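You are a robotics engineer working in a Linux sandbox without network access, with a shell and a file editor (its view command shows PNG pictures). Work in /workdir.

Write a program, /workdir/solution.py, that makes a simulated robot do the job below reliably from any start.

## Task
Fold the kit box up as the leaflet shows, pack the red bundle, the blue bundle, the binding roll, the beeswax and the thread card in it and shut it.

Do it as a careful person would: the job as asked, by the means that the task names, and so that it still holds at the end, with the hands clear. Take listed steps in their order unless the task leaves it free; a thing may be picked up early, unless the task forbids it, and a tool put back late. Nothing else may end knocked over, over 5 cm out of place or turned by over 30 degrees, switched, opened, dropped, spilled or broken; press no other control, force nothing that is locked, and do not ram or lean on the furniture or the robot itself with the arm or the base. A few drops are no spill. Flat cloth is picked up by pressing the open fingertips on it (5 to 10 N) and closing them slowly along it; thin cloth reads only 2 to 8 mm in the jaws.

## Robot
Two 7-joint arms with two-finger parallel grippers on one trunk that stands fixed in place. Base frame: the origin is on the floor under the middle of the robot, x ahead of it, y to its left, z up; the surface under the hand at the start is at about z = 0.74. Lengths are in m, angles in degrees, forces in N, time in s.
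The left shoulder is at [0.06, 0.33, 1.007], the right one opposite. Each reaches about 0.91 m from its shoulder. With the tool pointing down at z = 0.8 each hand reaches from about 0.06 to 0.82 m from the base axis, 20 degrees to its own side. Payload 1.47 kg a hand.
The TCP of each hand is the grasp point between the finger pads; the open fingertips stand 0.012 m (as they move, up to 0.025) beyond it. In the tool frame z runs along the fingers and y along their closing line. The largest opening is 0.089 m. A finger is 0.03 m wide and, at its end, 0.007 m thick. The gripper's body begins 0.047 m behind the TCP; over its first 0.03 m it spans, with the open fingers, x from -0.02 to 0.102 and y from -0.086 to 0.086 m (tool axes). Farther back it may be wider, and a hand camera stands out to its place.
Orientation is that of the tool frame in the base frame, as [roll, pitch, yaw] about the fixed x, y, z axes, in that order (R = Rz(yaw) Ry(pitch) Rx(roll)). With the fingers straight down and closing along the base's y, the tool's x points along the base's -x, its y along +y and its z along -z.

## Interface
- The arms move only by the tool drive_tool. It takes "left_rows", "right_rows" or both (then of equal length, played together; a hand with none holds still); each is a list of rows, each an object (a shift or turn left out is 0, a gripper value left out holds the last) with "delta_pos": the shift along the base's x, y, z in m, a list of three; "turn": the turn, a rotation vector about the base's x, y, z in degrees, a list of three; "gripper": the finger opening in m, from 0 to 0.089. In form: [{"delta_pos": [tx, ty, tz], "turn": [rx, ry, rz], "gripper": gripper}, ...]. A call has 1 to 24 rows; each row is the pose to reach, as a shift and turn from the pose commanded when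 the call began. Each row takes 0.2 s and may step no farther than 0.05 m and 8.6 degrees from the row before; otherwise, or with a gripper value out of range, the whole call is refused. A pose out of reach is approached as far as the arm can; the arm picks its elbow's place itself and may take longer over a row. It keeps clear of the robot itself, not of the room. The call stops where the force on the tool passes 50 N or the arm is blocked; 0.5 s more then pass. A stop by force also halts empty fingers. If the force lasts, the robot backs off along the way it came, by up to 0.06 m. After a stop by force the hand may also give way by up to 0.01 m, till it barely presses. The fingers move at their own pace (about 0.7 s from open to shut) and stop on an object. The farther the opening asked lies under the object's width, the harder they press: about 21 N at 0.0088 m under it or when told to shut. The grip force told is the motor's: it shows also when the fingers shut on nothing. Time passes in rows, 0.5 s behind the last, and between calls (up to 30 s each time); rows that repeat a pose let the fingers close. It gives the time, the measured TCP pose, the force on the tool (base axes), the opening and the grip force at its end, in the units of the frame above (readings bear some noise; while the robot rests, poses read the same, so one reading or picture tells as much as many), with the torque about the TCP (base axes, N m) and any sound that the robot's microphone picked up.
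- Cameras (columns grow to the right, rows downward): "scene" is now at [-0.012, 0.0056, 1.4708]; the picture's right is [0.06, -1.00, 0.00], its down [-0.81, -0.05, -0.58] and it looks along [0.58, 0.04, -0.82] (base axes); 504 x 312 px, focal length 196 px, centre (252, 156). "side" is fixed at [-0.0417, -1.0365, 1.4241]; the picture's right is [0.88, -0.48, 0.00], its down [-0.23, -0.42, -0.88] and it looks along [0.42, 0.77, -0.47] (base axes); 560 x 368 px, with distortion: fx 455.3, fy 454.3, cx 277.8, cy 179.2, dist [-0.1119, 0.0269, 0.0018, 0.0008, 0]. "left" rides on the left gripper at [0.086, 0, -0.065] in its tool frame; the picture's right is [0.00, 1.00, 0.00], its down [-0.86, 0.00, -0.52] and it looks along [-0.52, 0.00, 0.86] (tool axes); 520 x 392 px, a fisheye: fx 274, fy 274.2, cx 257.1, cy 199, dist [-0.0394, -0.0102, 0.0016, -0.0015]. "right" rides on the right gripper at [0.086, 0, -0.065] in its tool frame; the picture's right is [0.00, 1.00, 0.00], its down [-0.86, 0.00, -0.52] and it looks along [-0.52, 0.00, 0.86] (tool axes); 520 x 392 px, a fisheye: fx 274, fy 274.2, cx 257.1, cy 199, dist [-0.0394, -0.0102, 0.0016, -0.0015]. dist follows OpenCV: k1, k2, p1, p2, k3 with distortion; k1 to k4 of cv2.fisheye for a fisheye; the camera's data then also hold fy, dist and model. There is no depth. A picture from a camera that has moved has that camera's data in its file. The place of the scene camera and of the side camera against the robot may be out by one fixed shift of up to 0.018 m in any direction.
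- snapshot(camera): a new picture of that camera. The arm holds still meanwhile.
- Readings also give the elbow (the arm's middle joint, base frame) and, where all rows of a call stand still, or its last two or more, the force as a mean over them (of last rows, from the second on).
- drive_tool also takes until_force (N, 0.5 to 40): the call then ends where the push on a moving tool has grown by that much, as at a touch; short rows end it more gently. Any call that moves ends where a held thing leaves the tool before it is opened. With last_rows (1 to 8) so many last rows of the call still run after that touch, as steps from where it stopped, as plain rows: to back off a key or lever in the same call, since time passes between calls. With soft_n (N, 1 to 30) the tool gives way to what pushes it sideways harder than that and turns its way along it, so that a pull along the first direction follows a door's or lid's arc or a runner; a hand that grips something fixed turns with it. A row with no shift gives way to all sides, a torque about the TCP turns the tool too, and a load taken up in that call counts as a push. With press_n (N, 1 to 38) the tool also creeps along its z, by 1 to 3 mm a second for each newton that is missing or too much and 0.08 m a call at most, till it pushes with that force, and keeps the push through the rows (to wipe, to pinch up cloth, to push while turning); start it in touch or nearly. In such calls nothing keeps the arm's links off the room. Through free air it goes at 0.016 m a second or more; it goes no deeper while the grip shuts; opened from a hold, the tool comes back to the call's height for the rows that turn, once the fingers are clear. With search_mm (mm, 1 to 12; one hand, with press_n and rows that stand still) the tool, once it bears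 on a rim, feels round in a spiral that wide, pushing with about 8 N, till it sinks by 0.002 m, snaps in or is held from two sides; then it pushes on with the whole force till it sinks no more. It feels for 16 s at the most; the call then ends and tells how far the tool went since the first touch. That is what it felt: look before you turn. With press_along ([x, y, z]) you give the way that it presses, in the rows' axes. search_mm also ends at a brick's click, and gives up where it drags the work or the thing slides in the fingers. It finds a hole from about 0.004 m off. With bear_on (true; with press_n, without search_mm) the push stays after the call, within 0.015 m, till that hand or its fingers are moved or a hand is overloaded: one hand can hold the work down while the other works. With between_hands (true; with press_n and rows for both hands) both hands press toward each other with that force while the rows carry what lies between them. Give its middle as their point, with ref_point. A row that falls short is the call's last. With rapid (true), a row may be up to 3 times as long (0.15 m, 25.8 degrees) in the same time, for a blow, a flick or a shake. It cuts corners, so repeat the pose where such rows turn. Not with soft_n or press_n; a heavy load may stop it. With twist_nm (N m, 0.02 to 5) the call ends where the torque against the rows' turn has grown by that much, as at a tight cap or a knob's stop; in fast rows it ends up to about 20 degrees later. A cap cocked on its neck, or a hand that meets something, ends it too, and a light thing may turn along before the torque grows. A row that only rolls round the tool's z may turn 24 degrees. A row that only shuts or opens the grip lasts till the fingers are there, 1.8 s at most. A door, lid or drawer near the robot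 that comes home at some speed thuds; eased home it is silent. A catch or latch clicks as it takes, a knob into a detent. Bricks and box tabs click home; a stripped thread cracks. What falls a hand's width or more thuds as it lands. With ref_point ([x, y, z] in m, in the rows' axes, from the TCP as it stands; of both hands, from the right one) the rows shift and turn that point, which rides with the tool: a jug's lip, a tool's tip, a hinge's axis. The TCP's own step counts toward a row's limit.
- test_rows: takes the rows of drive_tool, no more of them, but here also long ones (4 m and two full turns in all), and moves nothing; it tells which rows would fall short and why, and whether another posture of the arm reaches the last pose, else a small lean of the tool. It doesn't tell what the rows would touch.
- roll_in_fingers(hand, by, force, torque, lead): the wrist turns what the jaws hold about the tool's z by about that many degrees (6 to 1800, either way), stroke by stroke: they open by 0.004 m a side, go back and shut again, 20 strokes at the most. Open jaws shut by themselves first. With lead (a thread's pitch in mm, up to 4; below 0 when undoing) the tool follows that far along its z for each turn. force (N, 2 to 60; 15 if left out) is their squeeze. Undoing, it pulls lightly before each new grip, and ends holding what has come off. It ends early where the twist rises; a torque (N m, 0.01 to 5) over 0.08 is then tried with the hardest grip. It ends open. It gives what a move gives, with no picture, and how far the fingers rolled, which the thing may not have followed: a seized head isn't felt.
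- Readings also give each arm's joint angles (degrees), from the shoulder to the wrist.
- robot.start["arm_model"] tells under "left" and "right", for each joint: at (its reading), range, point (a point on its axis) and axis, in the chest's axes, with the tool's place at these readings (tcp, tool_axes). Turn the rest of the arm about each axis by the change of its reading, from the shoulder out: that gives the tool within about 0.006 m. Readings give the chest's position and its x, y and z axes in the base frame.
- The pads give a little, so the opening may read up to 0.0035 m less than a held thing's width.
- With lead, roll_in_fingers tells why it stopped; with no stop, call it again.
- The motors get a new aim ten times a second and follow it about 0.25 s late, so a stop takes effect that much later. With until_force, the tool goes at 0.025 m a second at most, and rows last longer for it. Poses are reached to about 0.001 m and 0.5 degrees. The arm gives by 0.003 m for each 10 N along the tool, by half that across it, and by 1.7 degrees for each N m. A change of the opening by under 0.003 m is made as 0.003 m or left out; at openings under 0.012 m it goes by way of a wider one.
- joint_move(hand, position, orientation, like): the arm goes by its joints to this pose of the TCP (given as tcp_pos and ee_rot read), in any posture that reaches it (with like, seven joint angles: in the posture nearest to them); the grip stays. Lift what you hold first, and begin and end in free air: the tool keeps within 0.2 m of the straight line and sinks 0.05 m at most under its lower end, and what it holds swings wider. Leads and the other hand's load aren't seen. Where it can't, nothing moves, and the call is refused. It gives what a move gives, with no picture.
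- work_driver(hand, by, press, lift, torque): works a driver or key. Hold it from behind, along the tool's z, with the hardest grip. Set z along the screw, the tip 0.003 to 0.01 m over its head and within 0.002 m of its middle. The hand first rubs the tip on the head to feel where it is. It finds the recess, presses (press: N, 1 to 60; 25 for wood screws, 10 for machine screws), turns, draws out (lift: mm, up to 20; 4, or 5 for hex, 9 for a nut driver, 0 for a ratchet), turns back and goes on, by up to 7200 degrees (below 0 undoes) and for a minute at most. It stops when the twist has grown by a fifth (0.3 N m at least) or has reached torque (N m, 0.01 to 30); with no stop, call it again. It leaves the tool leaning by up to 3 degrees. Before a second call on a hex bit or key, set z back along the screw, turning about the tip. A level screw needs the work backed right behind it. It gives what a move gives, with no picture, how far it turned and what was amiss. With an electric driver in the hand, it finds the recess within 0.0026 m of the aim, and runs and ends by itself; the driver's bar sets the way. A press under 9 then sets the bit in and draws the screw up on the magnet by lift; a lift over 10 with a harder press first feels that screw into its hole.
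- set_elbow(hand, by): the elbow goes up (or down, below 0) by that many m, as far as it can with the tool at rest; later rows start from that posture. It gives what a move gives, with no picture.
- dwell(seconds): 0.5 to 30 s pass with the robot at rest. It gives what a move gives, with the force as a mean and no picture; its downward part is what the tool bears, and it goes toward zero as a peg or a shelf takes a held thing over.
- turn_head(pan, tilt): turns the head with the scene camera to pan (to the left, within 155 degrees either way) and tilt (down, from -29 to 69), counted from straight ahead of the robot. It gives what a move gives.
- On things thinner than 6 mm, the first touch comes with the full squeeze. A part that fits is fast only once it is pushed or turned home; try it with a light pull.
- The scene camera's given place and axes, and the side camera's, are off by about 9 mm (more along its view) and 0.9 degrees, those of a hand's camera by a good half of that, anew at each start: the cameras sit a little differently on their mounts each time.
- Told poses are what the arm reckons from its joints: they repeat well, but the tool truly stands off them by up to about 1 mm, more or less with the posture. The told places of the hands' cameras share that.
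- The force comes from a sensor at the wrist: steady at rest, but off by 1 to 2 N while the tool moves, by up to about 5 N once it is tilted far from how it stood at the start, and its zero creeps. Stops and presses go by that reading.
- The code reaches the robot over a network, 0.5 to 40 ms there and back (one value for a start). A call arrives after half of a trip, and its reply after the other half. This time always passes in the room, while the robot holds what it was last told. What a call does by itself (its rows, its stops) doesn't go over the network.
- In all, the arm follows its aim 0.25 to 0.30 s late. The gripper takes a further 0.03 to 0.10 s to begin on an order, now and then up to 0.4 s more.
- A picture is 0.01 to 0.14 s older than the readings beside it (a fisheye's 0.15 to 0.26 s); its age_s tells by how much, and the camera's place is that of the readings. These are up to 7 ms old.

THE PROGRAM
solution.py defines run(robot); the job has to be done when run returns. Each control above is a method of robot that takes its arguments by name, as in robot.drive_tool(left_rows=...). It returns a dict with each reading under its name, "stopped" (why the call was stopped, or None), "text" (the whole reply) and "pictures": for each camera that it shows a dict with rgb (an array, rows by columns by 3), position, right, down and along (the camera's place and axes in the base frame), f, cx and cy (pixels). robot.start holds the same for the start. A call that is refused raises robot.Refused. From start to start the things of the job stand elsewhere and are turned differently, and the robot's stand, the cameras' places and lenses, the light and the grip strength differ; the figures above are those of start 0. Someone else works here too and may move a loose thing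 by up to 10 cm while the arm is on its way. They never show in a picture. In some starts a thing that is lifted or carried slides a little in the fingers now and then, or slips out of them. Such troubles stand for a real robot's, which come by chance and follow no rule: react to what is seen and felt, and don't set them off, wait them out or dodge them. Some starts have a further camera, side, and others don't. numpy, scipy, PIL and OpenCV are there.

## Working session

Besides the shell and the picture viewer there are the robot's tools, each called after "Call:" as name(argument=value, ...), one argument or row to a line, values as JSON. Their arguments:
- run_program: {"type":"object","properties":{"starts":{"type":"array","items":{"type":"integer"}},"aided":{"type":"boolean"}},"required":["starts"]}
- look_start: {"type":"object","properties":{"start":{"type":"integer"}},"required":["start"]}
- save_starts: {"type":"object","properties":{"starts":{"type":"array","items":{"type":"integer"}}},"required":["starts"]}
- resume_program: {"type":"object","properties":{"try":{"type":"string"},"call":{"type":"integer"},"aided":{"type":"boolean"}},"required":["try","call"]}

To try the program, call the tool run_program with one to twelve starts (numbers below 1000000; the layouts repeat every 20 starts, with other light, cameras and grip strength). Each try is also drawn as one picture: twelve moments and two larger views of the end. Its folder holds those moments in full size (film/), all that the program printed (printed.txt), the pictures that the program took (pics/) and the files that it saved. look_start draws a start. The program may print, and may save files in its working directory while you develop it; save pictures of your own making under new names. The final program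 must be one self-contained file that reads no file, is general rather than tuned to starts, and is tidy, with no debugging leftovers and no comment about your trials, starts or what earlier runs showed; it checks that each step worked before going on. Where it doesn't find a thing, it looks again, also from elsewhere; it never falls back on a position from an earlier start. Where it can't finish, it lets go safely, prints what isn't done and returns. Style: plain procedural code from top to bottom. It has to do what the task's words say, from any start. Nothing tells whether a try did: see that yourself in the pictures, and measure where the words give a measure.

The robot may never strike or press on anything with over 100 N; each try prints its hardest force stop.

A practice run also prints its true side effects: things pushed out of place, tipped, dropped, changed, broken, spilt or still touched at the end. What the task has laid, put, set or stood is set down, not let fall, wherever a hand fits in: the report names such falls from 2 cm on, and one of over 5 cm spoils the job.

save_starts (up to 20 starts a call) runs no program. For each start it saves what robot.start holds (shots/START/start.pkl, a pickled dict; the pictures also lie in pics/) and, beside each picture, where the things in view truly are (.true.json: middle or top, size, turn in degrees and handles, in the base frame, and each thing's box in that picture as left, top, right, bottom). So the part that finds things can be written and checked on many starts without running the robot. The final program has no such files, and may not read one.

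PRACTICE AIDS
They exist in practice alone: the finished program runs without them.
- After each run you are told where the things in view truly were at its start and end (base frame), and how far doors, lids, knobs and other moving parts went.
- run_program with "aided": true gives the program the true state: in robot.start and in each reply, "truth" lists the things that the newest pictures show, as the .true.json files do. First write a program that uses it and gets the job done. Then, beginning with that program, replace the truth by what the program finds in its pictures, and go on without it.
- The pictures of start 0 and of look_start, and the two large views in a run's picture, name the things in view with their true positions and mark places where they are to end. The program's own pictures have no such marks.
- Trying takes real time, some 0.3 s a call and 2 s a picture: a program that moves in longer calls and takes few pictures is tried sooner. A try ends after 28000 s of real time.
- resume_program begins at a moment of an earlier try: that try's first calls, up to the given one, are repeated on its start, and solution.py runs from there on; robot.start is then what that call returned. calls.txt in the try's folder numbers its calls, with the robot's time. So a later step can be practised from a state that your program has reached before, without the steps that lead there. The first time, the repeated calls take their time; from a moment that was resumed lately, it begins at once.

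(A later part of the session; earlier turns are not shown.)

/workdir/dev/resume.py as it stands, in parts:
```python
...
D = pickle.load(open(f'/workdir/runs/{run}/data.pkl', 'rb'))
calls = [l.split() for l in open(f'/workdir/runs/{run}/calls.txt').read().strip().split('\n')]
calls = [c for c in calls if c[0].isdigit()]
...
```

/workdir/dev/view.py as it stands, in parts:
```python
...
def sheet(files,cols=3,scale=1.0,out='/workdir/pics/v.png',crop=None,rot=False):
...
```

Call:
run_program(
  starts=[1000,1001,1002,1003,1004,1005,1006,1007,1008,1009],
  aided=false,
)

```text
start 1000: the program ran to its end; ended at 1117 s after 693 calls; force stops 0; side effects: none; picture: runs/073_start1000/film.png
truly, at the start (base frame, m): kit box middle [0.439, 0.138, 0.741], turned 154.0 degrees; red bundle middle [0.43, 0.472, 0.749], turned 112.0 degrees; kit box inside top [0.439, 0.137, 0.743], turned 154.0 degrees; blue bundle middle [0.671, 0.326, 0.749], turned -91.0 degrees; binding roll middle [0.53, -0.173, 0.75], turned -59.0 degrees; beeswax middle [0.395, -0.43, 0.749], turned 24.0 degrees; thread card middle [0.744, -0.265, 0.748], turned -120.0 degrees; kit box front wall middle [0.492, 0.247, 0.741], turned to -0.0 degrees (shut 90.0, open 0.0); kit box wall top middle [0.504, 0.272, 0.741], turned to -0.0 degrees (shut 90.0, open 0.0); kit box inner wall middle [0.515, 0.296, 0.741], turned to 0.0 degrees (shut 90.0, open 0.0); kit box right front ear middle [0.389, 0.299, 0.741], turned to -0.0 degrees (shut 90.0, open 0.0); kit box left front ear middle [0.597, 0.198, 0.741], turned to -0.0 degrees (shut 90.0, open 0.0); kit box left lid wing middle [0.431, -0.123, 0.741], turned to 0.0 degrees (shut 90.0, open 0.0); kit box right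 side middle [0.335, 0.189, 0.741], turned to 0.0 degrees (shut 90.0, open 0.0); kit box left side middle [0.544, 0.088, 0.741], turned to 0.0 degrees (shut 90.0, open 0.0); kit box lid middle [0.337, -0.075, 0.741], turned to 0.0 degrees (shut 90.0, open 0.0)
truly, at the end (base frame, m): kit box middle [0.479, 0.08, 0.741], turned -178.0 degrees; red bundle middle [0.526, 0.04, 0.752], turned 93.0 degrees; kit box inside top [0.479, 0.078, 0.743], turned -178.0 degrees; blue bundle middle [0.449, 0.071, 0.752], turned 2.0 degrees; binding roll middle [0.441, 0.017, 0.753], turned 14.0 degrees; beeswax middle [0.438, 0.131, 0.752], turned 92.0 degrees; thread card middle [0.52, 0.133, 0.751], turned 2.0 degrees; kit box lid middle [0.479, 0.073, 0.79], turned to 91.8 degrees (shut 90.0, open 0.0); kit box wall top middle [0.475, 0.173, 0.79], turned to 87.2 degrees (shut 90.0, open 0.0); kit box left lid wing middle [0.567, 0.08, 0.771], turned to 87.6 degrees (shut 90.0, open 0.0); kit box left side middle [0.571, 0.083, 0.766], turned to 89.1 degrees (shut 90.0, open 0.0); kit box lid flap middle [0.476, 0.165, 0.771], turned to 87.9 degrees (shut 90.0, open 0.0); kit box left back ear middle [0.548, -0.011, 0.766], turned to 89.4 degrees (shut 90.0, open 0.0); kit box left front ear middle [0.538, 0.176, 0.766], turned to 89.6 degrees (shut 90.0, open 0.0); kit box inner wall middle [0.475, 0.169, 0.766], turned to 91.9 degrees (shut 90.0, open 0.0); kit box back wall middle [0.483, -0.018, 0.766], turned to 87.9 degrees (shut 90.0, open 0.0)
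truly, parts that move: kit box front wall turns from 90 (shut) to 0 (open) degrees: -0 at the start, -0 to 91.4 on the way, 89.4 at the end; kit box wall top turns from 90 (shut) to 0 (open) degrees: -0 at the start, -0.1 to 88.8 on the way, 87.2 at the end; kit box inner wall turns from 90 (shut) to 0 (open) degrees: 0 at the start, 0 to 124.6 on the way, 91.9 at the end; kit box right front ear turns from 90 (shut) to 0 (open) degrees: -0 at the start, -13.9 to 155.9 on the way, 89.6 at the end; kit box left front ear turns from 90 (shut) to 0 (open) degrees: -0 at the start, -10.1 to 152.8 on the way, 89.6 at the end; kit box left lid wing turns from 90 (shut) to 0 (open) degrees: 0 at the start, 0 to 146.6 on the way, 87.6 at the end; kit box right side turns from 90 (shut) to 0 (open) degrees: 0 at the start, 0 to 141.2 on the way, 89.1 at the end; kit box left side turns from 90 (shut) to 0 (open) degrees: 0 at the start, 0 to 139.4 on the way, 89.1 at the end
packing the thread card: the fingers did not get hold of the thread card
The box is folded, packed and shut.

start 1001: the program ran to its end; ended at 1090 s after 682 calls; force stops 0; side effects: none; picture: runs/073_start1001/film.png
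truly, at the start (base frame, m): kit box middle [0.568, -0.009, 0.741], turned 38.0 degrees; red bundle middle [0.636, 0.43, 0.749], turned -144.0 degrees; kit box inside top [0.567, -0.007, 0.743], turned 38.0 degrees; blue bundle middle [0.444, 0.388, 0.749], turned -17.0 degrees; binding roll middle [0.603, -0.293, 0.75], turned 92.0 degrees; beeswax middle [0.696, -0.241, 0.749], turned 93.0 degrees; thread card middle [0.553, -0.428, 0.748], turned -101.0 degrees; kit box lid middle [0.422, 0.177, 0.741], turned to 0.0 degrees (shut 90.0, open 0.0); kit box right lid wing middle [0.503, 0.245, 0.741], turned to 0.0 degrees (shut 90.0, open 0.0); kit box lid flap middle [0.354, 0.265, 0.741], turned to 0.0 degrees (shut 90.0, open 0.0); kit box left lid wing middle [0.337, 0.115, 0.741], turned to 0.0 degrees (shut 90.0, open 0.0); kit box back wall middle [0.494, 0.086, 0.741], turned to -0.0 degrees (shut 90.0, open 0.0); kit box left front ear middle [0.553, -0.176, 0.741], turned to -0.0 degrees (shut 90.0, open 0.0); kit box left side middle [0.477, -0.08, 0.741], turned to 0.0 degrees (shut 90.0, open 0.0); kit box right back ear middle [0.585, 0.157, 0.741], turned to 0.0 degrees (shut 90.0, open 0.0); kit box left back ear middle [0.403, 0.015, 0.741], turned to 0.0 degrees (shut 90.0, open 0.0)
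truly, at the end (base frame, m): kit box middle [0.494, -0.08, 0.741], turned -2.0 degrees; red bundle middle [0.541, -0.041, 0.752], turned 88.0 degrees; kit box inside top [0.494, -0.078, 0.743], turned -2.0 degrees; blue bundle middle [0.464, -0.071, 0.752], turned -3.0 degrees; binding roll middle [0.457, -0.011, 0.753], turned 172.0 degrees; beeswax middle [0.452, -0.124, 0.752], turned 147.0 degrees; thread card middle [0.535, -0.125, 0.751], turned -2.0 degrees; kit box lid middle [0.494, -0.073, 0.79], turned to 91.7 degrees (shut 90.0, open 0.0); kit box wall top middle [0.49, -0.173, 0.79], turned to 87.1 degrees (shut 90.0, open 0.0); kit box right lid wing middle [0.582, -0.08, 0.772], turned to 87.6 degrees (shut 90.0, open 0.0); kit box right side middle [0.586, -0.084, 0.766], turned to 89.1 degrees (shut 90.0, open 0.0); kit box lid flap middle [0.491, -0.165, 0.772], turned to 88.0 degrees (shut 90.0, open 0.0); kit box right back ear middle [0.563, 0.011, 0.766], turned to 89.4 degrees (shut 90.0, open 0.0); kit box right front ear middle [0.553, -0.176, 0.766], turned to 89.6 degrees (shut 90.0, open 0.0); kit box inner wall middle [0.49, -0.169, 0.766], turned to 92.0 degrees (shut 90.0, open 0.0); kit box back wall middle [0.498, 0.018, 0.766], turned to 87.8 degrees (shut 90.0, open 0.0)
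truly, parts that move: kit box lid turns from 90 (shut) to 0 (open) degrees: 0 at the start, -3.1 to 91.7 on the way, 91.7 at the end; kit box right lid wing turns from 90 (shut) to 0 (open) degrees: 0 at the start, 0 to 147.3 on the way, 87.6 at the end; kit box lid flap turns from 90 (shut) to 0 (open) degrees: 0 at the start, 0 to 121.5 on the way, 88 at the end; kit box left lid wing turns from 90 (shut) to 0 (open) degrees: 0 at the start, 0 to 148.7 on the way, 88.1 at the end; kit box back wall turns from 90 (shut) to 0 (open) degrees: -0 at the start, -0.4 to 90.5 on the way, 87.8 at the end; kit box left front ear turns from 90 (shut) to 0 (open) degrees: -0 at the start, -21.9 to 155.5 on the way, 89.6 at the end; kit box left side turns from 90 (shut) to 0 (open) degrees: 0 at the start, 0 to 143.9 on the way, 89.1 at the end; kit box right back ear turns from 90 (shut) to 0 (open) degrees: 0 at the start, -11.7 to 153.3 on the way, 89.4 at the end
packing the binding roll: the fingers did not get hold of the binding roll
The box is folded, packed and shut.

start 1002: the program ran to its end; ended at 1095 s after 684 calls; force stops 0; side effects: none; picture: runs/073_start1002/film.png
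truly, at the start (base frame, m): kit box middle [0.559, 0.081, 0.741], turned -166.0 degrees; red bundle middle [0.57, 0.393, 0.749], turned -4.0 degrees; kit box inside top [0.559, 0.08, 0.743], turned -166.0 degrees; blue bundle middle [0.592, 0.522, 0.749], turned -22.0 degrees; binding roll middle [0.641, -0.359, 0.75], turned 85.0 degrees; beeswax middle [0.864, -0.249, 0.749], turned 14.0 degrees; thread card middle [0.492, -0.399, 0.748], turned 71.0 degrees; kit box right front ear middle [0.417, 0.172, 0.741], turned to -0.0 degrees (shut 90.0, open 0.0); kit box right lid wing middle [0.514, -0.177, 0.741], turned to 0.0 degrees (shut 90.0, open 0.0); kit box inner wall middle [0.517, 0.251, 0.741], turned to 0.0 degrees (shut 90.0, open 0.0); kit box wall top middle [0.523, 0.225, 0.741], turned to -0.0 degrees (shut 90.0, open 0.0); kit box front wall middle [0.53, 0.198, 0.741], turned to -0.0 degrees (shut 90.0, open 0.0); kit box right back ear middle [0.476, -0.063, 0.741], turned to 0.0 degrees (shut 90.0, open 0.0); kit box right side middle [0.447, 0.053, 0.741], turned to 0.0 degrees (shut 90.0, open 0.0); kit box lid middle [0.616, -0.148, 0.741], turned to 0.0 degrees (shut 90.0, open 0.0); kit box lid flap middle [0.643, -0.256, 0.741], turned to 0.0 degrees (shut 90.0, open 0.0)
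truly, at the end (base frame, m): kit box middle [0.557, 0.079, 0.741], turned -177.0 degrees; red bundle middle [0.603, 0.037, 0.752], turned -87.0 degrees; kit box inside top [0.558, 0.077, 0.743], turned -177.0 degrees; blue bundle middle [0.527, 0.071, 0.752], turned 4.0 degrees; binding roll middle [0.518, 0.014, 0.753], turned 178.0 degrees; beeswax middle [0.513, 0.126, 0.752], turned 93.0 degrees; thread card middle [0.595, 0.127, 0.751], turned -177.0 degrees; kit box lid middle [0.558, 0.072, 0.79], turned to 92.4 degrees (shut 90.0, open 0.0); kit box wall top middle [0.552, 0.172, 0.79], turned to 87.4 degrees (shut 90.0, open 0.0); kit box left lid wing middle [0.645, 0.08, 0.771], turned to 87.7 degrees (shut 90.0, open 0.0); kit box left side middle [0.649, 0.084, 0.766], turned to 89.2 degrees (shut 90.0, open 0.0); kit box lid flap middle [0.553, 0.164, 0.771], turned to 87.2 degrees (shut 90.0, open 0.0); kit box left back ear middle [0.627, -0.011, 0.766], turned to 89.4 degrees (shut 90.0, open 0.0); kit box left front ear middle [0.615, 0.175, 0.766], turned to 89.6 degrees (shut 90.0, open 0.0); kit box inner wall middle [0.553, 0.168, 0.766], turned to 91.7 degrees (shut 90.0, open 0.0); kit box back wall middle [0.563, -0.019, 0.766], turned to 87.3 degrees (shut 90.0, open 0.0)
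truly, parts that move: kit box right front ear turns from 90 (shut) to 0 (open) degrees: -0 at the start, -20.9 to 155 on the way, 89.6 at the end; kit box right lid wing turns from 90 (shut) to 0 (open) degrees: 0 at the start, 0 to 149.9 on the way, 88.3 at the end; kit box inner wall turns from 90 (shut) to 0 (open) degrees: 0 at the start, 0 to 125.2 on the way, 91.7 at the end; kit box wall top turns from 90 (shut) to 0 (open) degrees: -0 at the start, -0.1 to 88.9 on the way, 87.4 at the end; kit box front wall turns from 90 (shut) to 0 (open) degrees: -0 at the start, -0 to 90.8 on the way, 89.4 at the end; kit box right back ear turns from 90 (shut) to 0 (open) degrees: 0 at the start, -20.9 to 152 on the way, 89.4 at the end; kit box right side turns from 90 (shut) to 0 (open) degrees: 0 at the start, 0 to 143.6 on the way, 89.2 at the end; kit box lid turns from 90 (shut) to 0 (open) degrees: 0 at the start, -2.7 to 92.4 on the way, 92.4 at the end
the near side: the finger slipped off the near side
The box is folded, packed and shut.

start 1003: the program ran to its end; ended at 1048 s after 652 calls; force stops 0; side effects: none; picture: runs/073_start1003/film.png
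truly, at the start (base frame, m): kit box middle [0.403, 0.081, 0.741], turned 179.0 degrees; red bundle middle [0.421, 0.422, 0.749], turned -9.0 degrees; kit box inside top [0.403, 0.08, 0.743], turned 179.0 degrees; blue bundle middle [0.439, 0.321, 0.749], turned 22.0 degrees; binding roll middle [0.597, -0.494, 0.75], turned 24.0 degrees; beeswax middle [0.319, -0.338, 0.749], turned -94.0 degrees; thread card middle [0.418, -0.518, 0.748], turned 160.0 degrees; kit box lid flap middle [0.397, -0.266, 0.741], turned to 0.0 degrees (shut 90.0, open 0.0); kit box left lid wing middle [0.505, -0.16, 0.741], turned to 0.0 degrees (shut 90.0, open 0.0); kit box lid middle [0.399, -0.155, 0.741], turned to 0.0 degrees (shut 90.0, open 0.0); kit box left side middle [0.519, 0.079, 0.741], turned to 0.0 degrees (shut 90.0, open 0.0); kit box front wall middle [0.405, 0.202, 0.741], turned to -0.0 degrees (shut 90.0, open 0.0); kit box left front ear middle [0.521, 0.202, 0.741], turned to -0.0 degrees (shut 90.0, open 0.0); kit box wall top middle [0.406, 0.23, 0.741], turned to -0.0 degrees (shut 90.0, open 0.0); kit box back wall middle [0.401, -0.039, 0.741], turned to -0.0 degrees (shut 90.0, open 0.0); kit box left back ear middle [0.516, -0.041, 0.741], turned to 0.0 degrees (shut 90.0, open 0.0)
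truly, at the end (base frame, m): kit box middle [0.474, 0.075, 0.741], turned -178.0 degrees; red bundle middle [0.521, 0.033, 0.752], turned -88.0 degrees; kit box inside top [0.474, 0.073, 0.743], turned -178.0 degrees; blue bundle middle [0.445, 0.067, 0.752], turned 2.0 degrees; binding roll middle [0.436, 0.012, 0.753], turned 132.0 degrees; beeswax middle [0.432, 0.125, 0.752], turned -27.0 degrees; thread card middle [0.516, 0.119, 0.751], turned -178.0 degrees; kit box lid middle [0.474, 0.068, 0.79], turned to 91.6 degrees (shut 90.0, open 0.0); kit box wall top middle [0.47, 0.168, 0.79], turned to 87.0 degrees (shut 90.0, open 0.0); kit box left lid wing middle [0.562, 0.075, 0.771], turned to 87.6 degrees (shut 90.0, open 0.0); kit box left side middle [0.566, 0.079, 0.766], turned to 89.1 degrees (shut 90.0, open 0.0); kit box lid flap middle [0.471, 0.16, 0.771], turned to 88.1 degrees (shut 90.0, open 0.0); kit box left front ear middle [0.533, 0.171, 0.766], turned to 89.6 degrees (shut 90.0, open 0.0); kit box left back ear middle [0.543, -0.016, 0.766], turned to 89.5 degrees (shut 90.0, open 0.0); kit box inner wall middle [0.471, 0.165, 0.766], turned to 92.2 degrees (shut 90.0, open 0.0); kit box front wall middle [0.47, 0.172, 0.766], turned to 89.4 degrees (shut 90.0, open 0.0)
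truly, parts that move: kit box lid flap turns from 90 (shut) to 0 (open) degrees: 0 at the start, 0 to 122.1 on the way, 88.1 at the end; kit box left lid wing turns from 90 (shut) to 0 (open) degrees: 0 at the start, 0 to 145.1 on the way, 87.6 at the end; kit box lid turns from 90 (shut) to 0 (open) degrees: 0 at the start, -3 to 91.6 on the way, 91.6 at the end; kit box left side turns from 90 (shut) to 0 (open) degrees: 0 at the start, 0 to 140.1 on the way, 89.1 at the end; kit box front wall turns from 90 (shut) to 0 (open) degrees: -0 at the start, -0 to 91.8 on the way, 89.4 at the end; kit box left front ear turns from 90 (shut) to 0 (open) degrees: -0 at the start, -11.8 to 153.1 on the way, 89.6 at the end; kit box wall top turns from 90 (shut) to 0 (open) degrees: -0 at the start, -0 to 88.4 on the way, 87 at the end; kit box back wall turns from 90 (shut) to 0 (open) degrees: -0 at the start, -0.1 to 90.5 on the way, 88 at the end
packing the thread card: the fingers did not get hold of the thread card
The box is folded, packed and shut.

start 1004: the program ran to its end; ended at 1233 s after 796 calls; force stops 1, the hardest at 50 N; side effects: none; picture: runs/073_start1004/film.png
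truly, at the start (base frame, m): kit box middle [0.366, 0.139, 0.741], turned 167.0 degrees; red bundle middle [0.416, 0.407, 0.749], turned 90.0 degrees; kit box inside top [0.365, 0.137, 0.743], turned 167.0 degrees; blue bundle middle [0.382, 0.614, 0.749], turned -32.0 degrees; binding roll middle [0.591, -0.325, 0.75], turned 148.0 degrees; beeswax middle [0.458, -0.312, 0.749], turned 80.0 degrees; thread card middle [0.604, -0.142, 0.748], turned 168.0 degrees; kit box left lid wing middle [0.413, -0.119, 0.741], turned to 0.0 degrees (shut 90.0, open 0.0); kit box left back ear middle [0.45, -0.005, 0.741], turned to 0.0 degrees (shut 90.0, open 0.0); kit box lid middle [0.311, -0.091, 0.741], turned to 0.0 degrees (shut 90.0, open 0.0); kit box back wall middle [0.338, 0.022, 0.741], turned to -0.0 degrees (shut 90.0, open 0.0); kit box lid flap middle [0.285, -0.199, 0.741], turned to 0.0 degrees (shut 90.0, open 0.0); kit box left side middle [0.478, 0.112, 0.741], turned to 0.0 degrees (shut 90.0, open 0.0); kit box right lid wing middle [0.207, -0.069, 0.741], turned to 0.0 degrees (shut 90.0, open 0.0); kit box right back ear middle [0.226, 0.049, 0.741], turned to 0.0 degrees (shut 90.0, open 0.0); kit box inner wall middle [0.406, 0.309, 0.741], turned to 0.0 degrees (shut 90.0, open 0.0)
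truly, at the end (base frame, m): kit box middle [0.432, 0.082, 0.741], turned -177.0 degrees; red bundle middle [0.478, 0.041, 0.752], turned 93.0 degrees; kit box inside top [0.432, 0.081, 0.743], turned -177.0 degrees; blue bundle middle [0.403, 0.074, 0.752], turned 4.0 degrees; binding roll middle [0.394, 0.018, 0.753], turned -122.0 degrees; beeswax middle [0.387, 0.132, 0.752], turned 153.0 degrees; thread card middle [0.471, 0.132, 0.751], turned -177.0 degrees; kit box lid middle [0.432, 0.076, 0.789], turned to 91.7 degrees (shut 90.0, open 0.0); kit box wall top middle [0.427, 0.176, 0.79], turned to 86.7 degrees (shut 90.0, open 0.0); kit box left lid wing middle [0.52, 0.083, 0.771], turned to 87.7 degrees (shut 90.0, open 0.0); kit box left side middle [0.524, 0.087, 0.766], turned to 89.2 degrees (shut 90.0, open 0.0); kit box lid flap middle [0.428, 0.168, 0.77], turned to 88.1 degrees (shut 90.0, open 0.0); kit box left front ear middle [0.49, 0.179, 0.766], turned to 89.6 degrees (shut 90.0, open 0.0); kit box left back ear middle [0.501, -0.008, 0.766], turned to 89.9 degrees (shut 90.0, open 0.0); kit box inner wall middle [0.428, 0.172, 0.766], turned to 92.5 degrees (shut 90.0, open 0.0); kit box front wall middle [0.427, 0.179, 0.766], turned to 89.4 degrees (shut 90.0, open 0.0)
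truly, parts that move: kit box left lid wing turns from 90 (shut) to 0 (open) degrees: 0 at the start, 0 to 147.2 on the way, 87.7 at the end; kit box left back ear turns from 90 (shut) to 0 (open) degrees: 0 at the start, -12.3 to 150.5 on the way, 89.9 at the end; kit box lid turns from 90 (shut) to 0 (open) degrees: 0 at the start, 0 to 91.7 on the way, 91.7 at the end; kit box back wall turns from 90 (shut) to 0 (open) degrees: -0 at the start, -0.4 to 90.5 on the way, 88.3 at the end; kit box lid flap turns from 90 (shut) to 0 (open) degrees: 0 at the start, 0 to 126.6 on the way, 88.1 at the end; kit box left side turns from 90 (shut) to 0 (open) degrees: 0 at the start, 0 to 140.4 on the way, 89.2 at the end; kit box right lid wing turns from 90 (shut) to 0 (open) degrees: 0 at the start, 0 to 151.8 on the way, 89.4 at the end; kit box right back ear turns from 90 (shut) to 0 (open) degrees: 0 at the start, -20.1 to 153.3 on the way, 89.9 at the end
the far side: the fingers did not get hold of the beeswax
the far side: the push on the far side was cut short (stopped in row 3 (right hand): the force on the tool passed its limit at 50 N (the readings are from after the stop))
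The box is folded, packed and shut.

start 1005: the program ran to its end; ended at 1099 s after 688 calls; force stops 0; side effects: none; picture: runs/073_start1005/film.png
truly, at the start (base frame, m): kit box middle [0.594, 0.081, 0.741], turned 177.0 degrees; red bundle middle [0.464, 0.498, 0.749], turned 72.0 degrees; kit box inside top [0.594, 0.079, 0.743], turned 177.0 degrees; blue bundle middle [0.49, 0.363, 0.749], turned 59.0 degrees; binding roll middle [0.677, -0.331, 0.75], turned -136.0 degrees; beeswax middle [0.854, -0.22, 0.749], turned 29.0 degrees; thread card middle [0.431, -0.249, 0.748], turned 107.0 degrees; kit box right front ear middle [0.486, 0.21, 0.741], turned to -0.0 degrees (shut 90.0, open 0.0); kit box right lid wing middle [0.474, -0.152, 0.741], turned to 0.0 degrees (shut 90.0, open 0.0); kit box right side middle [0.479, 0.087, 0.741], turned to 0.0 degrees (shut 90.0, open 0.0); kit box right back ear middle [0.472, -0.033, 0.741], turned to 0.0 degrees (shut 90.0, open 0.0); kit box lid middle [0.58, -0.155, 0.741], turned to 0.0 degrees (shut 90.0, open 0.0); kit box back wall middle [0.587, -0.04, 0.741], turned to -0.0 degrees (shut 90.0, open 0.0); kit box front wall middle [0.601, 0.201, 0.741], turned to -0.0 degrees (shut 90.0, open 0.0); kit box wall top middle [0.603, 0.229, 0.741], turned to -0.0 degrees (shut 90.0, open 0.0); kit box inner wall middle [0.604, 0.255, 0.741], turned to 0.0 degrees (shut 90.0, open 0.0)
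truly, at the end (base frame, m): kit box middle [0.543, 0.077, 0.741], turned -177.0 degrees; red bundle middle [0.591, 0.035, 0.752], turned -88.0 degrees; kit box inside top [0.544, 0.075, 0.743], turned -177.0 degrees; blue bundle middle [0.512, 0.07, 0.752], turned 3.0 degrees; binding roll middle [0.507, 0.014, 0.753], turned -46.0 degrees; beeswax middle [0.502, 0.128, 0.752], turned 92.0 degrees; thread card middle [0.586, 0.122, 0.751], turned -178.0 degrees; kit box lid middle [0.544, 0.07, 0.79], turned to 92.0 degrees (shut 90.0, open 0.0); kit box wall top middle [0.539, 0.17, 0.79], turned to 87.5 degrees (shut 90.0, open 0.0); kit box left lid wing middle [0.631, 0.077, 0.771], turned to 87.7 degrees (shut 90.0, open 0.0); kit box left side middle [0.635, 0.081, 0.766], turned to 89.1 degrees (shut 90.0, open 0.0); kit box lid flap middle [0.54, 0.162, 0.771], turned to 87.7 degrees (shut 90.0, open 0.0); kit box left front ear middle [0.602, 0.173, 0.766], turned to 89.6 degrees (shut 90.0, open 0.0); kit box left back ear middle [0.612, -0.014, 0.766], turned to 89.4 degrees (shut 90.0, open 0.0); kit box inner wall middle [0.54, 0.166, 0.766], turned to 91.7 degrees (shut 90.0, open 0.0); kit box front wall middle [0.539, 0.173, 0.766], turned to 89.4 degrees (shut 90.0, open 0.0)
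truly, parts that move: kit box right front ear turns from 90 (shut) to 0 (open) degrees: -0 at the start, -21.5 to 155.5 on the way, 89.6 at the end; kit box right lid wing turns from 90 (shut) to 0 (open) degrees: 0 at the start, 0 to 148.5 on the way, 87.9 at the end; kit box right side turns from 90 (shut) to 0 (open) degrees: 0 at the start, 0 to 143.8 on the way, 89.2 at the end; kit box right back ear turns from 90 (shut) to 0 (open) degrees: 0 at the start, -21.5 to 153.4 on the way, 89.4 at the end; kit box lid turns from 90 (shut) to 0 (open) degrees: 0 at the start, -3.3 to 92 on the way, 92 at the end; kit box back wall turns from 90 (shut) to 0 (open) degrees: -0 at the start, -0.2 to 90.5 on the way, 87.8 at the end; kit box front wall turns from 90 (shut) to 0 (open) degrees: -0 at the start, -0 to 90.9 on the way, 89.4 at the end; kit box wall top turns from 90 (shut) to 0 (open) degrees: -0 at the start, -0.1 to 89 on the way, 87.5 at the end
the far side: the fingers did not get hold of the blue bundle
The box is folded, packed and shut.

start 1006: the program ran to its end; ended at 1058 s after 663 calls; force stops 0; side effects: none; picture: runs/073_start1006/film.png
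truly, at the start (base frame, m): kit box middle [0.466, 0.225, 0.741], turned -152.0 degrees; red bundle middle [0.392, 0.666, 0.749], turned -61.0 degrees; kit box inside top [0.467, 0.224, 0.743], turned -152.0 degrees; blue bundle middle [0.599, 0.601, 0.749], turned 127.0 degrees; binding roll middle [0.33, -0.188, 0.75], turned -45.0 degrees; beeswax middle [0.514, -0.267, 0.749], turned 108.0 degrees; thread card middle [0.434, -0.164, 0.748], turned 135.0 degrees; kit box right lid wing middle [0.485, -0.036, 0.741], turned to 0.0 degrees (shut 90.0, open 0.0); kit box right back ear middle [0.421, 0.065, 0.741], turned to 0.0 degrees (shut 90.0, open 0.0); kit box lid middle [0.577, 0.017, 0.741], turned to 0.0 degrees (shut 90.0, open 0.0); kit box lid flap middle [0.629, -0.081, 0.741], turned to 0.0 degrees (shut 90.0, open 0.0); kit box back wall middle [0.523, 0.119, 0.741], turned to -0.0 degrees (shut 90.0, open 0.0); kit box left lid wing middle [0.672, 0.064, 0.741], turned to 0.0 degrees (shut 90.0, open 0.0); kit box right side middle [0.364, 0.171, 0.741], turned to 0.0 degrees (shut 90.0, open 0.0); kit box left back ear middle [0.625, 0.173, 0.741], turned to 0.0 degrees (shut 90.0, open 0.0); kit box left side middle [0.568, 0.28, 0.741], turned to 0.0 degrees (shut 90.0, open 0.0)
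truly, at the end (base frame, m): kit box middle [0.478, 0.077, 0.741], turned -177.0 degrees; red bundle middle [0.525, 0.037, 0.752], turned -87.0 degrees; kit box inside top [0.478, 0.075, 0.743], turned -177.0 degrees; blue bundle middle [0.442, 0.069, 0.752], turned -176.0 degrees; binding roll middle [0.441, 0.011, 0.753], turned 10.0 degrees; beeswax middle [0.435, 0.125, 0.752], turned -147.0 degrees; thread card middle [0.519, 0.121, 0.751], turned -177.0 degrees; kit box lid middle [0.479, 0.07, 0.79], turned to 92.0 degrees (shut 90.0, open 0.0); kit box wall top middle [0.473, 0.17, 0.79], turned to 87.5 degrees (shut 90.0, open 0.0); kit box left lid wing middle [0.566, 0.078, 0.771], turned to 87.7 degrees (shut 90.0, open 0.0); kit box left side middle [0.57, 0.082, 0.766], turned to 89.2 degrees (shut 90.0, open 0.0); kit box lid flap middle [0.473, 0.162, 0.771], turned to 87.6 degrees (shut 90.0, open 0.0); kit box left front ear middle [0.535, 0.174, 0.766], turned to 89.6 degrees (shut 90.0, open 0.0); kit box left back ear middle [0.548, -0.013, 0.766], turned to 89.4 degrees (shut 90.0, open 0.0); kit box inner wall middle [0.473, 0.167, 0.766], turned to 91.6 degrees (shut 90.0, open 0.0); kit box front wall middle [0.473, 0.174, 0.766], turned to 89.4 degrees (shut 90.0, open 0.0)
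truly, parts that move: kit box right lid wing turns from 90 (shut) to 0 (open) degrees: 0 at the start, 0 to 149.9 on the way, 88.5 at the end; kit box right back ear turns from 90 (shut) to 0 (open) degrees: 0 at the start, -15.7 to 154.3 on the way, 89.4 at the end; kit box lid turns from 90 (shut) to 0 (open) degrees: 0 at the start, -2.7 to 92 on the way, 92 at the end; kit box lid flap turns from 90 (shut) to 0 (open) degrees: 0 at the start, 0 to 119.5 on the way, 87.6 at the end; kit box back wall turns from 90 (shut) to 0 (open) degrees: -0 at the start, -0.1 to 90.5 on the way, 87.7 at the end; kit box left lid wing turns from 90 (shut) to 0 (open) degrees: 0 at the start, 0 to 147.1 on the way, 87.7 at the end; kit box right side turns from 90 (shut) to 0 (open) degrees: 0 at the start, 0 to 141.8 on the way, 89.2 at the end; kit box left back ear turns from 90 (shut) to 0 (open) degrees: 0 at the start, -11.4 to 151.5 on the way, 89.4 at the end
The box is folded, packed and shut.

start 1007: the program ran to its end; ended at 1113 s after 693 calls; force stops 0; side effects: none; picture: runs/073_start1007/film.png
truly, at the start (base frame, m): kit box middle [0.529, 0.083, 0.741], turned 175.0 degrees; red bundle middle [0.501, 0.399, 0.749], turned -146.0 degrees; kit box inside top [0.529, 0.082, 0.743], turned 175.0 degrees; blue bundle middle [0.635, 0.437, 0.749], turned 118.0 degrees; binding roll middle [0.395, -0.362, 0.75], turned 82.0 degrees; beeswax middle [0.474, -0.441, 0.749], turned 81.0 degrees; thread card middle [0.532, -0.327, 0.748], turned 94.0 degrees; kit box right lid wing middle [0.403, -0.146, 0.741], turned to 0.0 degrees (shut 90.0, open 0.0); kit box right side middle [0.414, 0.093, 0.741], turned to 0.0 degrees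 (shut 90.0, open 0.0); kit box right back ear middle [0.404, -0.026, 0.741], turned to 0.0 degrees (shut 90.0, open 0.0); kit box right front ear middle [0.425, 0.215, 0.741], turned to -0.0 degrees (shut 90.0, open 0.0); kit box lid middle [0.509, -0.152, 0.741], turned to 0.0 degrees (shut 90.0, open 0.0); kit box back wall middle [0.519, -0.037, 0.741], turned to -0.0 degrees (shut 90.0, open 0.0); kit box lid flap middle [0.499, -0.263, 0.741], turned to 0.0 degrees (shut 90.0, open 0.0); kit box front wall middle [0.54, 0.204, 0.741], turned to -0.0 degrees (shut 90.0, open 0.0); kit box wall top middle [0.542, 0.231, 0.741], turned to -0.0 degrees (shut 90.0, open 0.0)
truly, at the end (base frame, m): kit box middle [0.492, 0.076, 0.741], turned -177.0 degrees; red bundle middle [0.538, 0.036, 0.752], turned 93.0 degrees; kit box inside top [0.492, 0.074, 0.743], turned -177.0 degrees; blue bundle middle [0.46, 0.067, 0.752], turned -177.0 degrees; binding roll middle [0.455, 0.011, 0.753], turned 175.0 degrees; beeswax middle [0.45, 0.124, 0.752], turned 153.0 degrees; thread card middle [0.533, 0.122, 0.751], turned -178.0 degrees; kit box lid middle [0.493, 0.069, 0.79], turned to 92.5 degrees (shut 90.0, open 0.0); kit box wall top middle [0.488, 0.169, 0.79], turned to 87.1 degrees (shut 90.0, open 0.0); kit box left lid wing middle [0.58, 0.076, 0.771], turned to 87.7 degrees (shut 90.0, open 0.0); kit box left side middle [0.584, 0.08, 0.766], turned to 89.2 degrees (shut 90.0, open 0.0); kit box lid flap middle [0.488, 0.161, 0.77], turned to 87.2 degrees (shut 90.0, open 0.0); kit box left front ear middle [0.55, 0.172, 0.766], turned to 89.6 degrees (shut 90.0, open 0.0); kit box left back ear middle [0.562, -0.014, 0.766], turned to 89.5 degrees (shut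 90.0, open 0.0); kit box inner wall middle [0.488, 0.165, 0.766], turned to 92.0 degrees (shut 90.0, open 0.0); kit box front wall middle [0.487, 0.172, 0.766], turned to 89.4 degrees (shut 90.0, open 0.0)
truly, parts that move: kit box right lid wing turns from 90 (shut) to 0 (open) degrees: 0 at the start, 0 to 149.9 on the way, 88.6 at the end; kit box right side turns from 90 (shut) to 0 (open) degrees: 0 at the start, 0 to 142.8 on the way, 89.2 at the end; kit box right back ear turns from 90 (shut) to 0 (open) degrees: 0 at the start, -18.7 to 153.9 on the way, 89.5 at the end; kit box right front ear turns from 90 (shut) to 0 (open) degrees: -0 at the start, -18.7 to 155.3 on the way, 89.6 at the end; kit box lid turns from 90 (shut) to 0 (open) degrees: 0 at the start, -3.2 to 92.5 on the way, 92.5 at the end; kit box back wall turns from 90 (shut) to 0 (open) degrees: -0 at the start, -0.8 to 90.5 on the way, 87.4 at the end; kit box lid flap turns from 90 (shut) to 0 (open) degrees: 0 at the start, 0 to 121.6 on the way, 87.2 at the end; kit box front wall turns from 90 (shut) to 0 (open) degrees: -0 at the start, -0 to 90.8 on the way, 89.4 at the end
checking the contents: not to be seen in the box: thread card
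The box is folded, packed and shut.

start 1008: the program ran to its end; ended at 1315 s after 864 calls; force stops 0; side effects: none; picture: runs/073_start1008/film.png
truly, at the start (base frame, m): kit box middle [0.589, 0.131, 0.741], turned -180.0 degrees; red bundle middle [0.573, 0.458, 0.749], turned -143.0 degrees; kit box inside top [0.589, 0.129, 0.743], turned -180.0 degrees; blue bundle middle [0.826, 0.417, 0.749], turned 6.0 degrees; binding roll middle [0.455, -0.244, 0.75], turned -176.0 degrees; beeswax middle [0.623, -0.311, 0.749], turned 102.0 degrees; thread card middle [0.447, -0.364, 0.748], turned -27.0 degrees; kit box right front ear middle [0.472, 0.252, 0.741], turned to -0.0 degrees (shut 90.0, open 0.0); kit box right side middle [0.473, 0.13, 0.741], turned to 0.0 degrees (shut 90.0, open 0.0); kit box front wall middle [0.588, 0.252, 0.741], turned to -0.0 degrees (shut 90.0, open 0.0); kit box wall top middle [0.588, 0.279, 0.741], turned to -0.0 degrees (shut 90.0, open 0.0); kit box inner wall middle [0.587, 0.306, 0.741], turned to 0.0 degrees (shut 90.0, open 0.0); kit box right lid wing middle [0.485, -0.109, 0.741], turned to 0.0 degrees (shut 90.0, open 0.0); kit box right back ear middle [0.474, 0.01, 0.741], turned to 0.0 degrees (shut 90.0, open 0.0); kit box left front ear middle [0.703, 0.254, 0.741], turned to -0.0 degrees (shut 90.0, open 0.0); kit box left side middle [0.704, 0.132, 0.741], turned to 0.0 degrees (shut 90.0, open 0.0)
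truly, at the end (base frame, m): kit box middle [0.556, 0.082, 0.741], turned -178.0 degrees; red bundle middle [0.6, 0.041, 0.752], turned 93.0 degrees; kit box inside top [0.556, 0.08, 0.743], turned -178.0 degrees; blue bundle middle [0.526, 0.073, 0.752], turned 2.0 degrees; binding roll middle [0.515, 0.019, 0.753], turned -88.0 degrees; beeswax middle [0.51, 0.13, 0.752], turned -147.0 degrees; thread card middle [0.596, 0.127, 0.751], turned 3.0 degrees; kit box lid middle [0.556, 0.075, 0.789], turned to 93.0 degrees (shut 90.0, open 0.0); kit box wall top middle [0.552, 0.176, 0.79], turned to 88.3 degrees (shut 90.0, open 0.0); kit box left lid wing middle [0.644, 0.082, 0.77], turned to 88.3 degrees (shut 90.0, open 0.0); kit box left side middle [0.648, 0.086, 0.766], turned to 89.3 degrees (shut 90.0, open 0.0); kit box lid flap middle [0.553, 0.167, 0.769], turned to 86.6 degrees (shut 90.0, open 0.0); kit box left back ear middle [0.625, -0.009, 0.766], turned to 89.4 degrees (shut 90.0, open 0.0); kit box left front ear middle [0.615, 0.178, 0.766], turned to 89.6 degrees (shut 90.0, open 0.0); kit box inner wall middle [0.553, 0.172, 0.766], turned to 90.8 degrees (shut 90.0, open 0.0); kit box back wall middle [0.56, -0.015, 0.766], turned to 87.4 degrees (shut 90.0, open 0.0)
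truly, parts that move: kit box right front ear turns from 90 (shut) to 0 (open) degrees: -0 at the start, -17.1 to 155 on the way, 89.6 at the end; kit box right side turns from 90 (shut) to 0 (open) degrees: 0 at the start, 0 to 142.2 on the way, 89.3 at the end; kit box front wall turns from 90 (shut) to 0 (open) degrees: -0 at the start, -0 to 90.6 on the way, 89.4 at the end; kit box wall top turns from 90 (shut) to 0 (open) degrees: -0 at the start, -0.1 to 89.7 on the way, 88.3 at the end; kit box inner wall turns from 90 (shut) to 0 (open) degrees: 0 at the start, 0 to 124.3 on the way, 90.8 at the end; kit box right lid wing turns from 90 (shut) to 0 (open) degrees: 0 at the start, 0 to 151 on the way, 88.6 at the end; kit box right back ear turns from 90 (shut) to 0 (open) degrees: 0 at the start, -17.1 to 156.4 on the way, 89.4 at the end; kit box left front ear turns from 90 (shut) to 0 (open) degrees: -0 at the start, -11.2 to 151.8 on the way, 89.6 at the end
the far side: the box does not lie as expected
the near side: the finger slipped off the near side
the near side: the box does not lie as expected
the near side: the finger slipped off the near side
the near side: the box does not lie as expected
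packing the thread card: the fingers did not get hold of the thread card
The box is folded, packed and shut.

start 1009: the program ran to its end; ended at 1214 s after 784 calls; force stops 0; side effects: none; picture: runs/073_start1009/film.png
truly, at the start (base frame, m): kit box middle [0.427, 0.109, 0.741], turned -178.0 degrees; red bundle middle [0.385, 0.39, 0.749], turned 115.0 degrees; kit box inside top [0.427, 0.107, 0.743], turned -178.0 degrees; blue bundle middle [0.536, 0.391, 0.749], turned -58.0 degrees; binding roll middle [0.49, -0.332, 0.75], turned 164.0 degrees; beeswax middle [0.638, -0.173, 0.749], turned -67.0 degrees; thread card middle [0.71, -0.168, 0.748], turned -169.0 degrees; kit box front wall middle [0.423, 0.229, 0.741], turned to -0.0 degrees (shut 90.0, open 0.0); kit box wall top middle [0.422, 0.257, 0.741], turned to -0.0 degrees (shut 90.0, open 0.0); kit box inner wall middle [0.421, 0.284, 0.741], turned to 0.0 degrees (shut 90.0, open 0.0); kit box left front ear middle [0.539, 0.235, 0.741], turned to -0.0 degrees (shut 90.0, open 0.0); kit box left side middle [0.543, 0.113, 0.741], turned to 0.0 degrees (shut 90.0, open 0.0); kit box right front ear middle [0.308, 0.227, 0.741], turned to -0.0 degrees (shut 90.0, open 0.0); kit box right side middle [0.312, 0.105, 0.741], turned to 0.0 degrees (shut 90.0, open 0.0); kit box back wall middle [0.432, -0.012, 0.741], turned to -0.0 degrees (shut 90.0, open 0.0); kit box right lid wing middle [0.33, -0.134, 0.741], turned to 0.0 degrees (shut 90.0, open 0.0)
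truly, at the end (base frame, m): kit box middle [0.479, 0.073, 0.741], turned -178.0 degrees; red bundle middle [0.526, 0.032, 0.752], turned 92.0 degrees; kit box inside top [0.479, 0.071, 0.743], turned -178.0 degrees; blue bundle middle [0.45, 0.066, 0.752], turned 1.0 degrees; binding roll middle [0.443, 0.01, 0.753], turned -109.0 degrees; beeswax middle [0.439, 0.124, 0.752], turned 32.0 degrees; thread card middle [0.521, 0.11, 0.755], turned 90.0 degrees; kit box lid middle [0.48, 0.066, 0.79], turned to 92.1 degrees (shut 90.0, open 0.0); kit box left lid wing middle [0.567, 0.072, 0.771], turned to 87.6 degrees (shut 90.0, open 0.0); kit box wall top middle [0.476, 0.166, 0.79], turned to 86.3 degrees (shut 90.0, open 0.0); kit box left side middle [0.571, 0.076, 0.766], turned to 89.1 degrees (shut 90.0, open 0.0); kit box lid flap middle [0.476, 0.158, 0.771], turned to 87.4 degrees (shut 90.0, open 0.0); kit box left front ear middle [0.539, 0.168, 0.766], turned to 89.6 degrees (shut 90.0, open 0.0); kit box left back ear middle [0.548, -0.018, 0.766], turned to 89.4 degrees (shut 90.0, open 0.0); kit box inner wall middle [0.476, 0.162, 0.766], turned to 92.9 degrees (shut 90.0, open 0.0); kit box front wall middle [0.476, 0.17, 0.766], turned to 89.4 degrees (shut 90.0, open 0.0)
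truly, parts that move: kit box front wall turns from 90 (shut) to 0 (open) degrees: -0 at the start, -0 to 91 on the way, 89.4 at the end; kit box wall top turns from 90 (shut) to 0 (open) degrees: -0 at the start, -0 to 88.2 on the way, 86.3 at the end; kit box inner wall turns from 90 (shut) to 0 (open) degrees: 0 at the start, 0 to 124.3 on the way, 92.9 at the end; kit box left front ear turns from 90 (shut) to 0 (open) degrees: -0 at the start, -9.5 to 152.6 on the way, 89.6 at the end; kit box left side turns from 90 (shut) to 0 (open) degrees: 0 at the start, 0 to 139.1 on the way, 89.1 at the end; kit box right front ear turns from 90 (shut) to 0 (open) degrees: -0 at the start, -14.1 to 155.4 on the way, 89.6 at the end; kit box right side turns from 90 (shut) to 0 (open) degrees: 0 at the start, 0 to 141.2 on the way, 89.1 at the end; kit box back wall turns from 90 (shut) to 0 (open) degrees: -0 at the start, -0.2 to 90.5 on the way, 87.4 at the end
checking the contents: not to be seen in the box: thread card
checking the contents: the fingers did not get hold of the thread card
The box is folded, packed and shut.
```

View /workdir/runs/073_start1009/film.png

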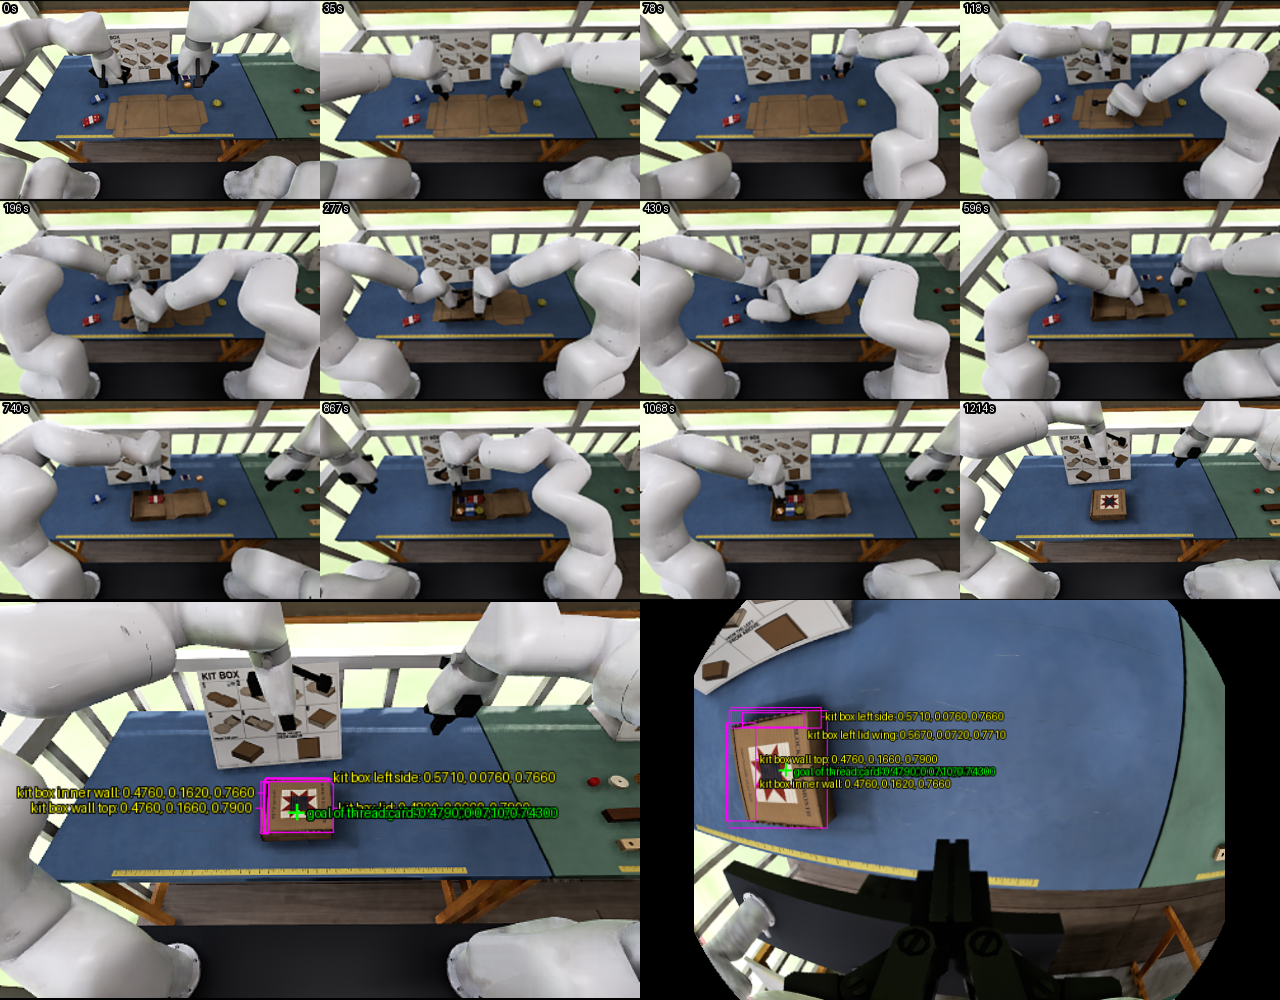

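```bash
cd /workdir; ls runs/073_start1009; ls runs/073_start1009/pics | tail -50 | tr '\n' ' '; echo; ls runs/073_start1007/pics | tail -40 | tr '\n' ' '; grep -n snapshot runs/073_start1009/calls.txt | tail -36 | awk '{printf "%s %s | ", $1, $2}'; cat dev/lib.py | head -60
```

```text
calls.txt
film
film.png
pics
printed.txt
solution.py
693_right.json 693_right.png 696_left.json 696_left.png 697_right.json 697_right.png 703_left.json 703_left.png 707_left.json 707_left.png 719_left.json 719_left.png 736_left.json 736_left.png 740_left.json 740_left.png 758_left.json 758_left.png 762_left.json 762_left.png 766_left.json 766_left.png 776_left.json 776_left.png 780_left.json 780_left.png 784_left.json 784_left.png 785_right.json 785_right.png 806_left.json 806_left.png 807_right.json 807_right.png 810_left.json 810_left.png 811_right.json 811_right.png 815_left.json 815_left.png 816_right.json 816_right.png 840_left.json 840_left.png 841_right.json 841_right.png 844_left.json 844_left.png 845_right.json 845_right.png 
649_left.json 649_left.png 650_right.json 650_right.png 653_left.json 653_left.png 654_right.json 654_right.png 660_left.json 660_left.png 677_left.json 677_left.png 681_left.json 681_left.png 685_left.json 685_left.png 689_left.json 689_left.png 690_right.json 690_right.png 711_left.json 711_left.png 712_right.json 712_right.png 715_left.json 715_left.png 716_right.json 716_right.png 721_left.json 721_left.png 722_right.json 722_right.png 746_left.json 746_left.png 747_right.json 747_right.png 750_left.json 750_left.png 751_right.json 751_right.png 571:571 896.8 | 572:572 896.8 | 578:578 907.1 | 593:593 929.0 | 594:594 929.0 | 597:597 932.1 | 598:598 932.1 | 604:604 942.5 | 608:608 946.0 | 612:612 948.7 | 635:635 982.7 | 636:636 982.8 | 639:639 985.8 | 640:640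 985.9 | 646:646 995.9 | 650:650 998.6 | 661:661 1013.5 | 678:678 1039.6 | 682:682 1045.3 | 699:699 1071.3 | 703:703 1075.5 | 707:707 1078.2 | 717:717 1092.1 | 721:721 1094.9 | 725:725 1100.6 | 726:726 1100.6 | 746:746 1142.7 | 747:747 1142.7 | 750:750 1145.8 | 751:751 1145.8 | 755:755 1154.2 | 756:756 1154.2 | 779:779 1210.4 | 780:780 1210.5 | 783:783 1213.5 | 784:784 1213.6 | import glob, pickle, time, sys
exec(''.join(open(f).read() for f in sorted(glob.glob('/workdir/dev/src/[1-8]*.py'))), globals())
def reset():
    rig.holding = None
    rig.balance = {h: (np.zeros(2), 110.) for h in HANDS}; rig.mount = {h: np.zeros(6) for h in HANDS}; table.top = 0.74
    box.middle, box.turn, box.mirror, box.folds = vec(0.5, 0), 0., 1, dict.fromkeys(PANELS, 0.); box.hidden = set(); box.guesses = []
PAL = np.array([(0,0,0),(90,90,90),(60,90,140),(190,150,100),(255,255,255),(255,0,0),(0,200,255),(200,255,0),(255,130,0),(160,0,255)], np.uint8)
def tile(ims, c=4, s=0.75):
    ims = list(ims)
    while len(ims) % c: ims.append(ims[0] * 0)
    m = np.vstack([np.hstack(ims[i:i + c]) for i in range(0, len(ims), c)])
    cv2.imwrite('/workdir/pics/v.png', cv2.resize(m, None, fx=s, fy=s, interpolation=cv2.INTER_AREA)[..., ::-1])
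def overlay(v):
    im = np.ascontiguousarray(v.shot['rgb']).copy(); n, f, p, nr = outline_points(v); o = nearest_edges(v, p, nr, 3)
    for q, k in zip(p, o): cv2.circle(im, tuple(np.round(q * 16).astype(int).tolist()), 20, (0, 255, 0) if abs(k) < 1.5 else (255, 0, 0), -1, cv2.LINE_AA, 4)
    return im
def load(run):
    D = pickle.load(open(f'/workdir/runs/{run}/data.pkl', 'rb')); reset()
    return D
def view_at(D, k, true=False):
    d = D['data'][k]; dev_restore(copy.deepcopy(d['state'])); return as_view(d['hand'], d['view'])
def true_folds(D, *ks):
    out = {}
    for d in D['data'][:max(ks) + 1]:
        for t in d['truth'] or []:
            if 'now' in t and t['name'].startswith('kit'): out[dev_name(t['name'])] = t['now']
    return out
```

```bash
cd /workdir && cat > dev/sheet.py <<'E'
# sheet.py RUN t0 t1 [cols scale]: the program's pictures between two times -> pics/v.png
import sys, glob, cv2, numpy as np
run, t0, t1 = sys.argv[1], float(sys.argv[2]), float(sys.argv[3]); c = int(sys.argv[4]) if len(sys.argv) > 4 else 4; s = float(sys.argv[5]) if len(sys.argv) > 5 else 0.75
snaps = [l.split() for l in open(f'/workdir/runs/{run}/calls.txt') if 'snapshot' in l]
pics = sorted((p for p in glob.glob(f'/workdir/runs/{run}/pics/*.png') if not p.split('/')[-1].startswith('000')), key=lambda p: int(p.split('/')[-1].split('_')[0]))[-len(snaps):]
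ims = []
for sn, p in zip(snaps[-len(pics):], pics):
    if t0 <= float(sn[1]) <= t1:
        im = cv2.resize(cv2.imread(p), (520, 392)); cv2.putText(im, f"{sn[1]} {p.split('/')[-1]}", (5, 385), 0, 0.7, (0, 255, 255), 2); ims.append(im)
while len(ims) % c: ims.append(ims[0] * 0)
cv2.imwrite('/workdir/pics/v.png', cv2.resize(np.vstack([np.hstack(ims[i:i + c]) for i in range(0, len(ims), c)]), None, fx=s, fy=s, interpolation=cv2.INTER_AREA)); print(len(snaps), len(pics), len(ims))
E
python3 dev/sheet.py 073_start1009 940 1096 4 0.8; cat runs/073_start1009/pics/703_left.json
```

```text
121 121 20
{"position": [0.5548, 0.1087, 0.9593], "right": [-0.4129, -0.9108, 0.0028], "down": [-0.7778, 0.3542, 0.5192], "along": [-0.4739, 0.2123, -0.8546], "f": 274.0, "cx": 257.1, "cy": 199.0, "fy": 274.2, "dist": [-0.0394, -0.0102, 0.0016, -0.0015], "model": "fisheye", "age_s": 0.188}
```

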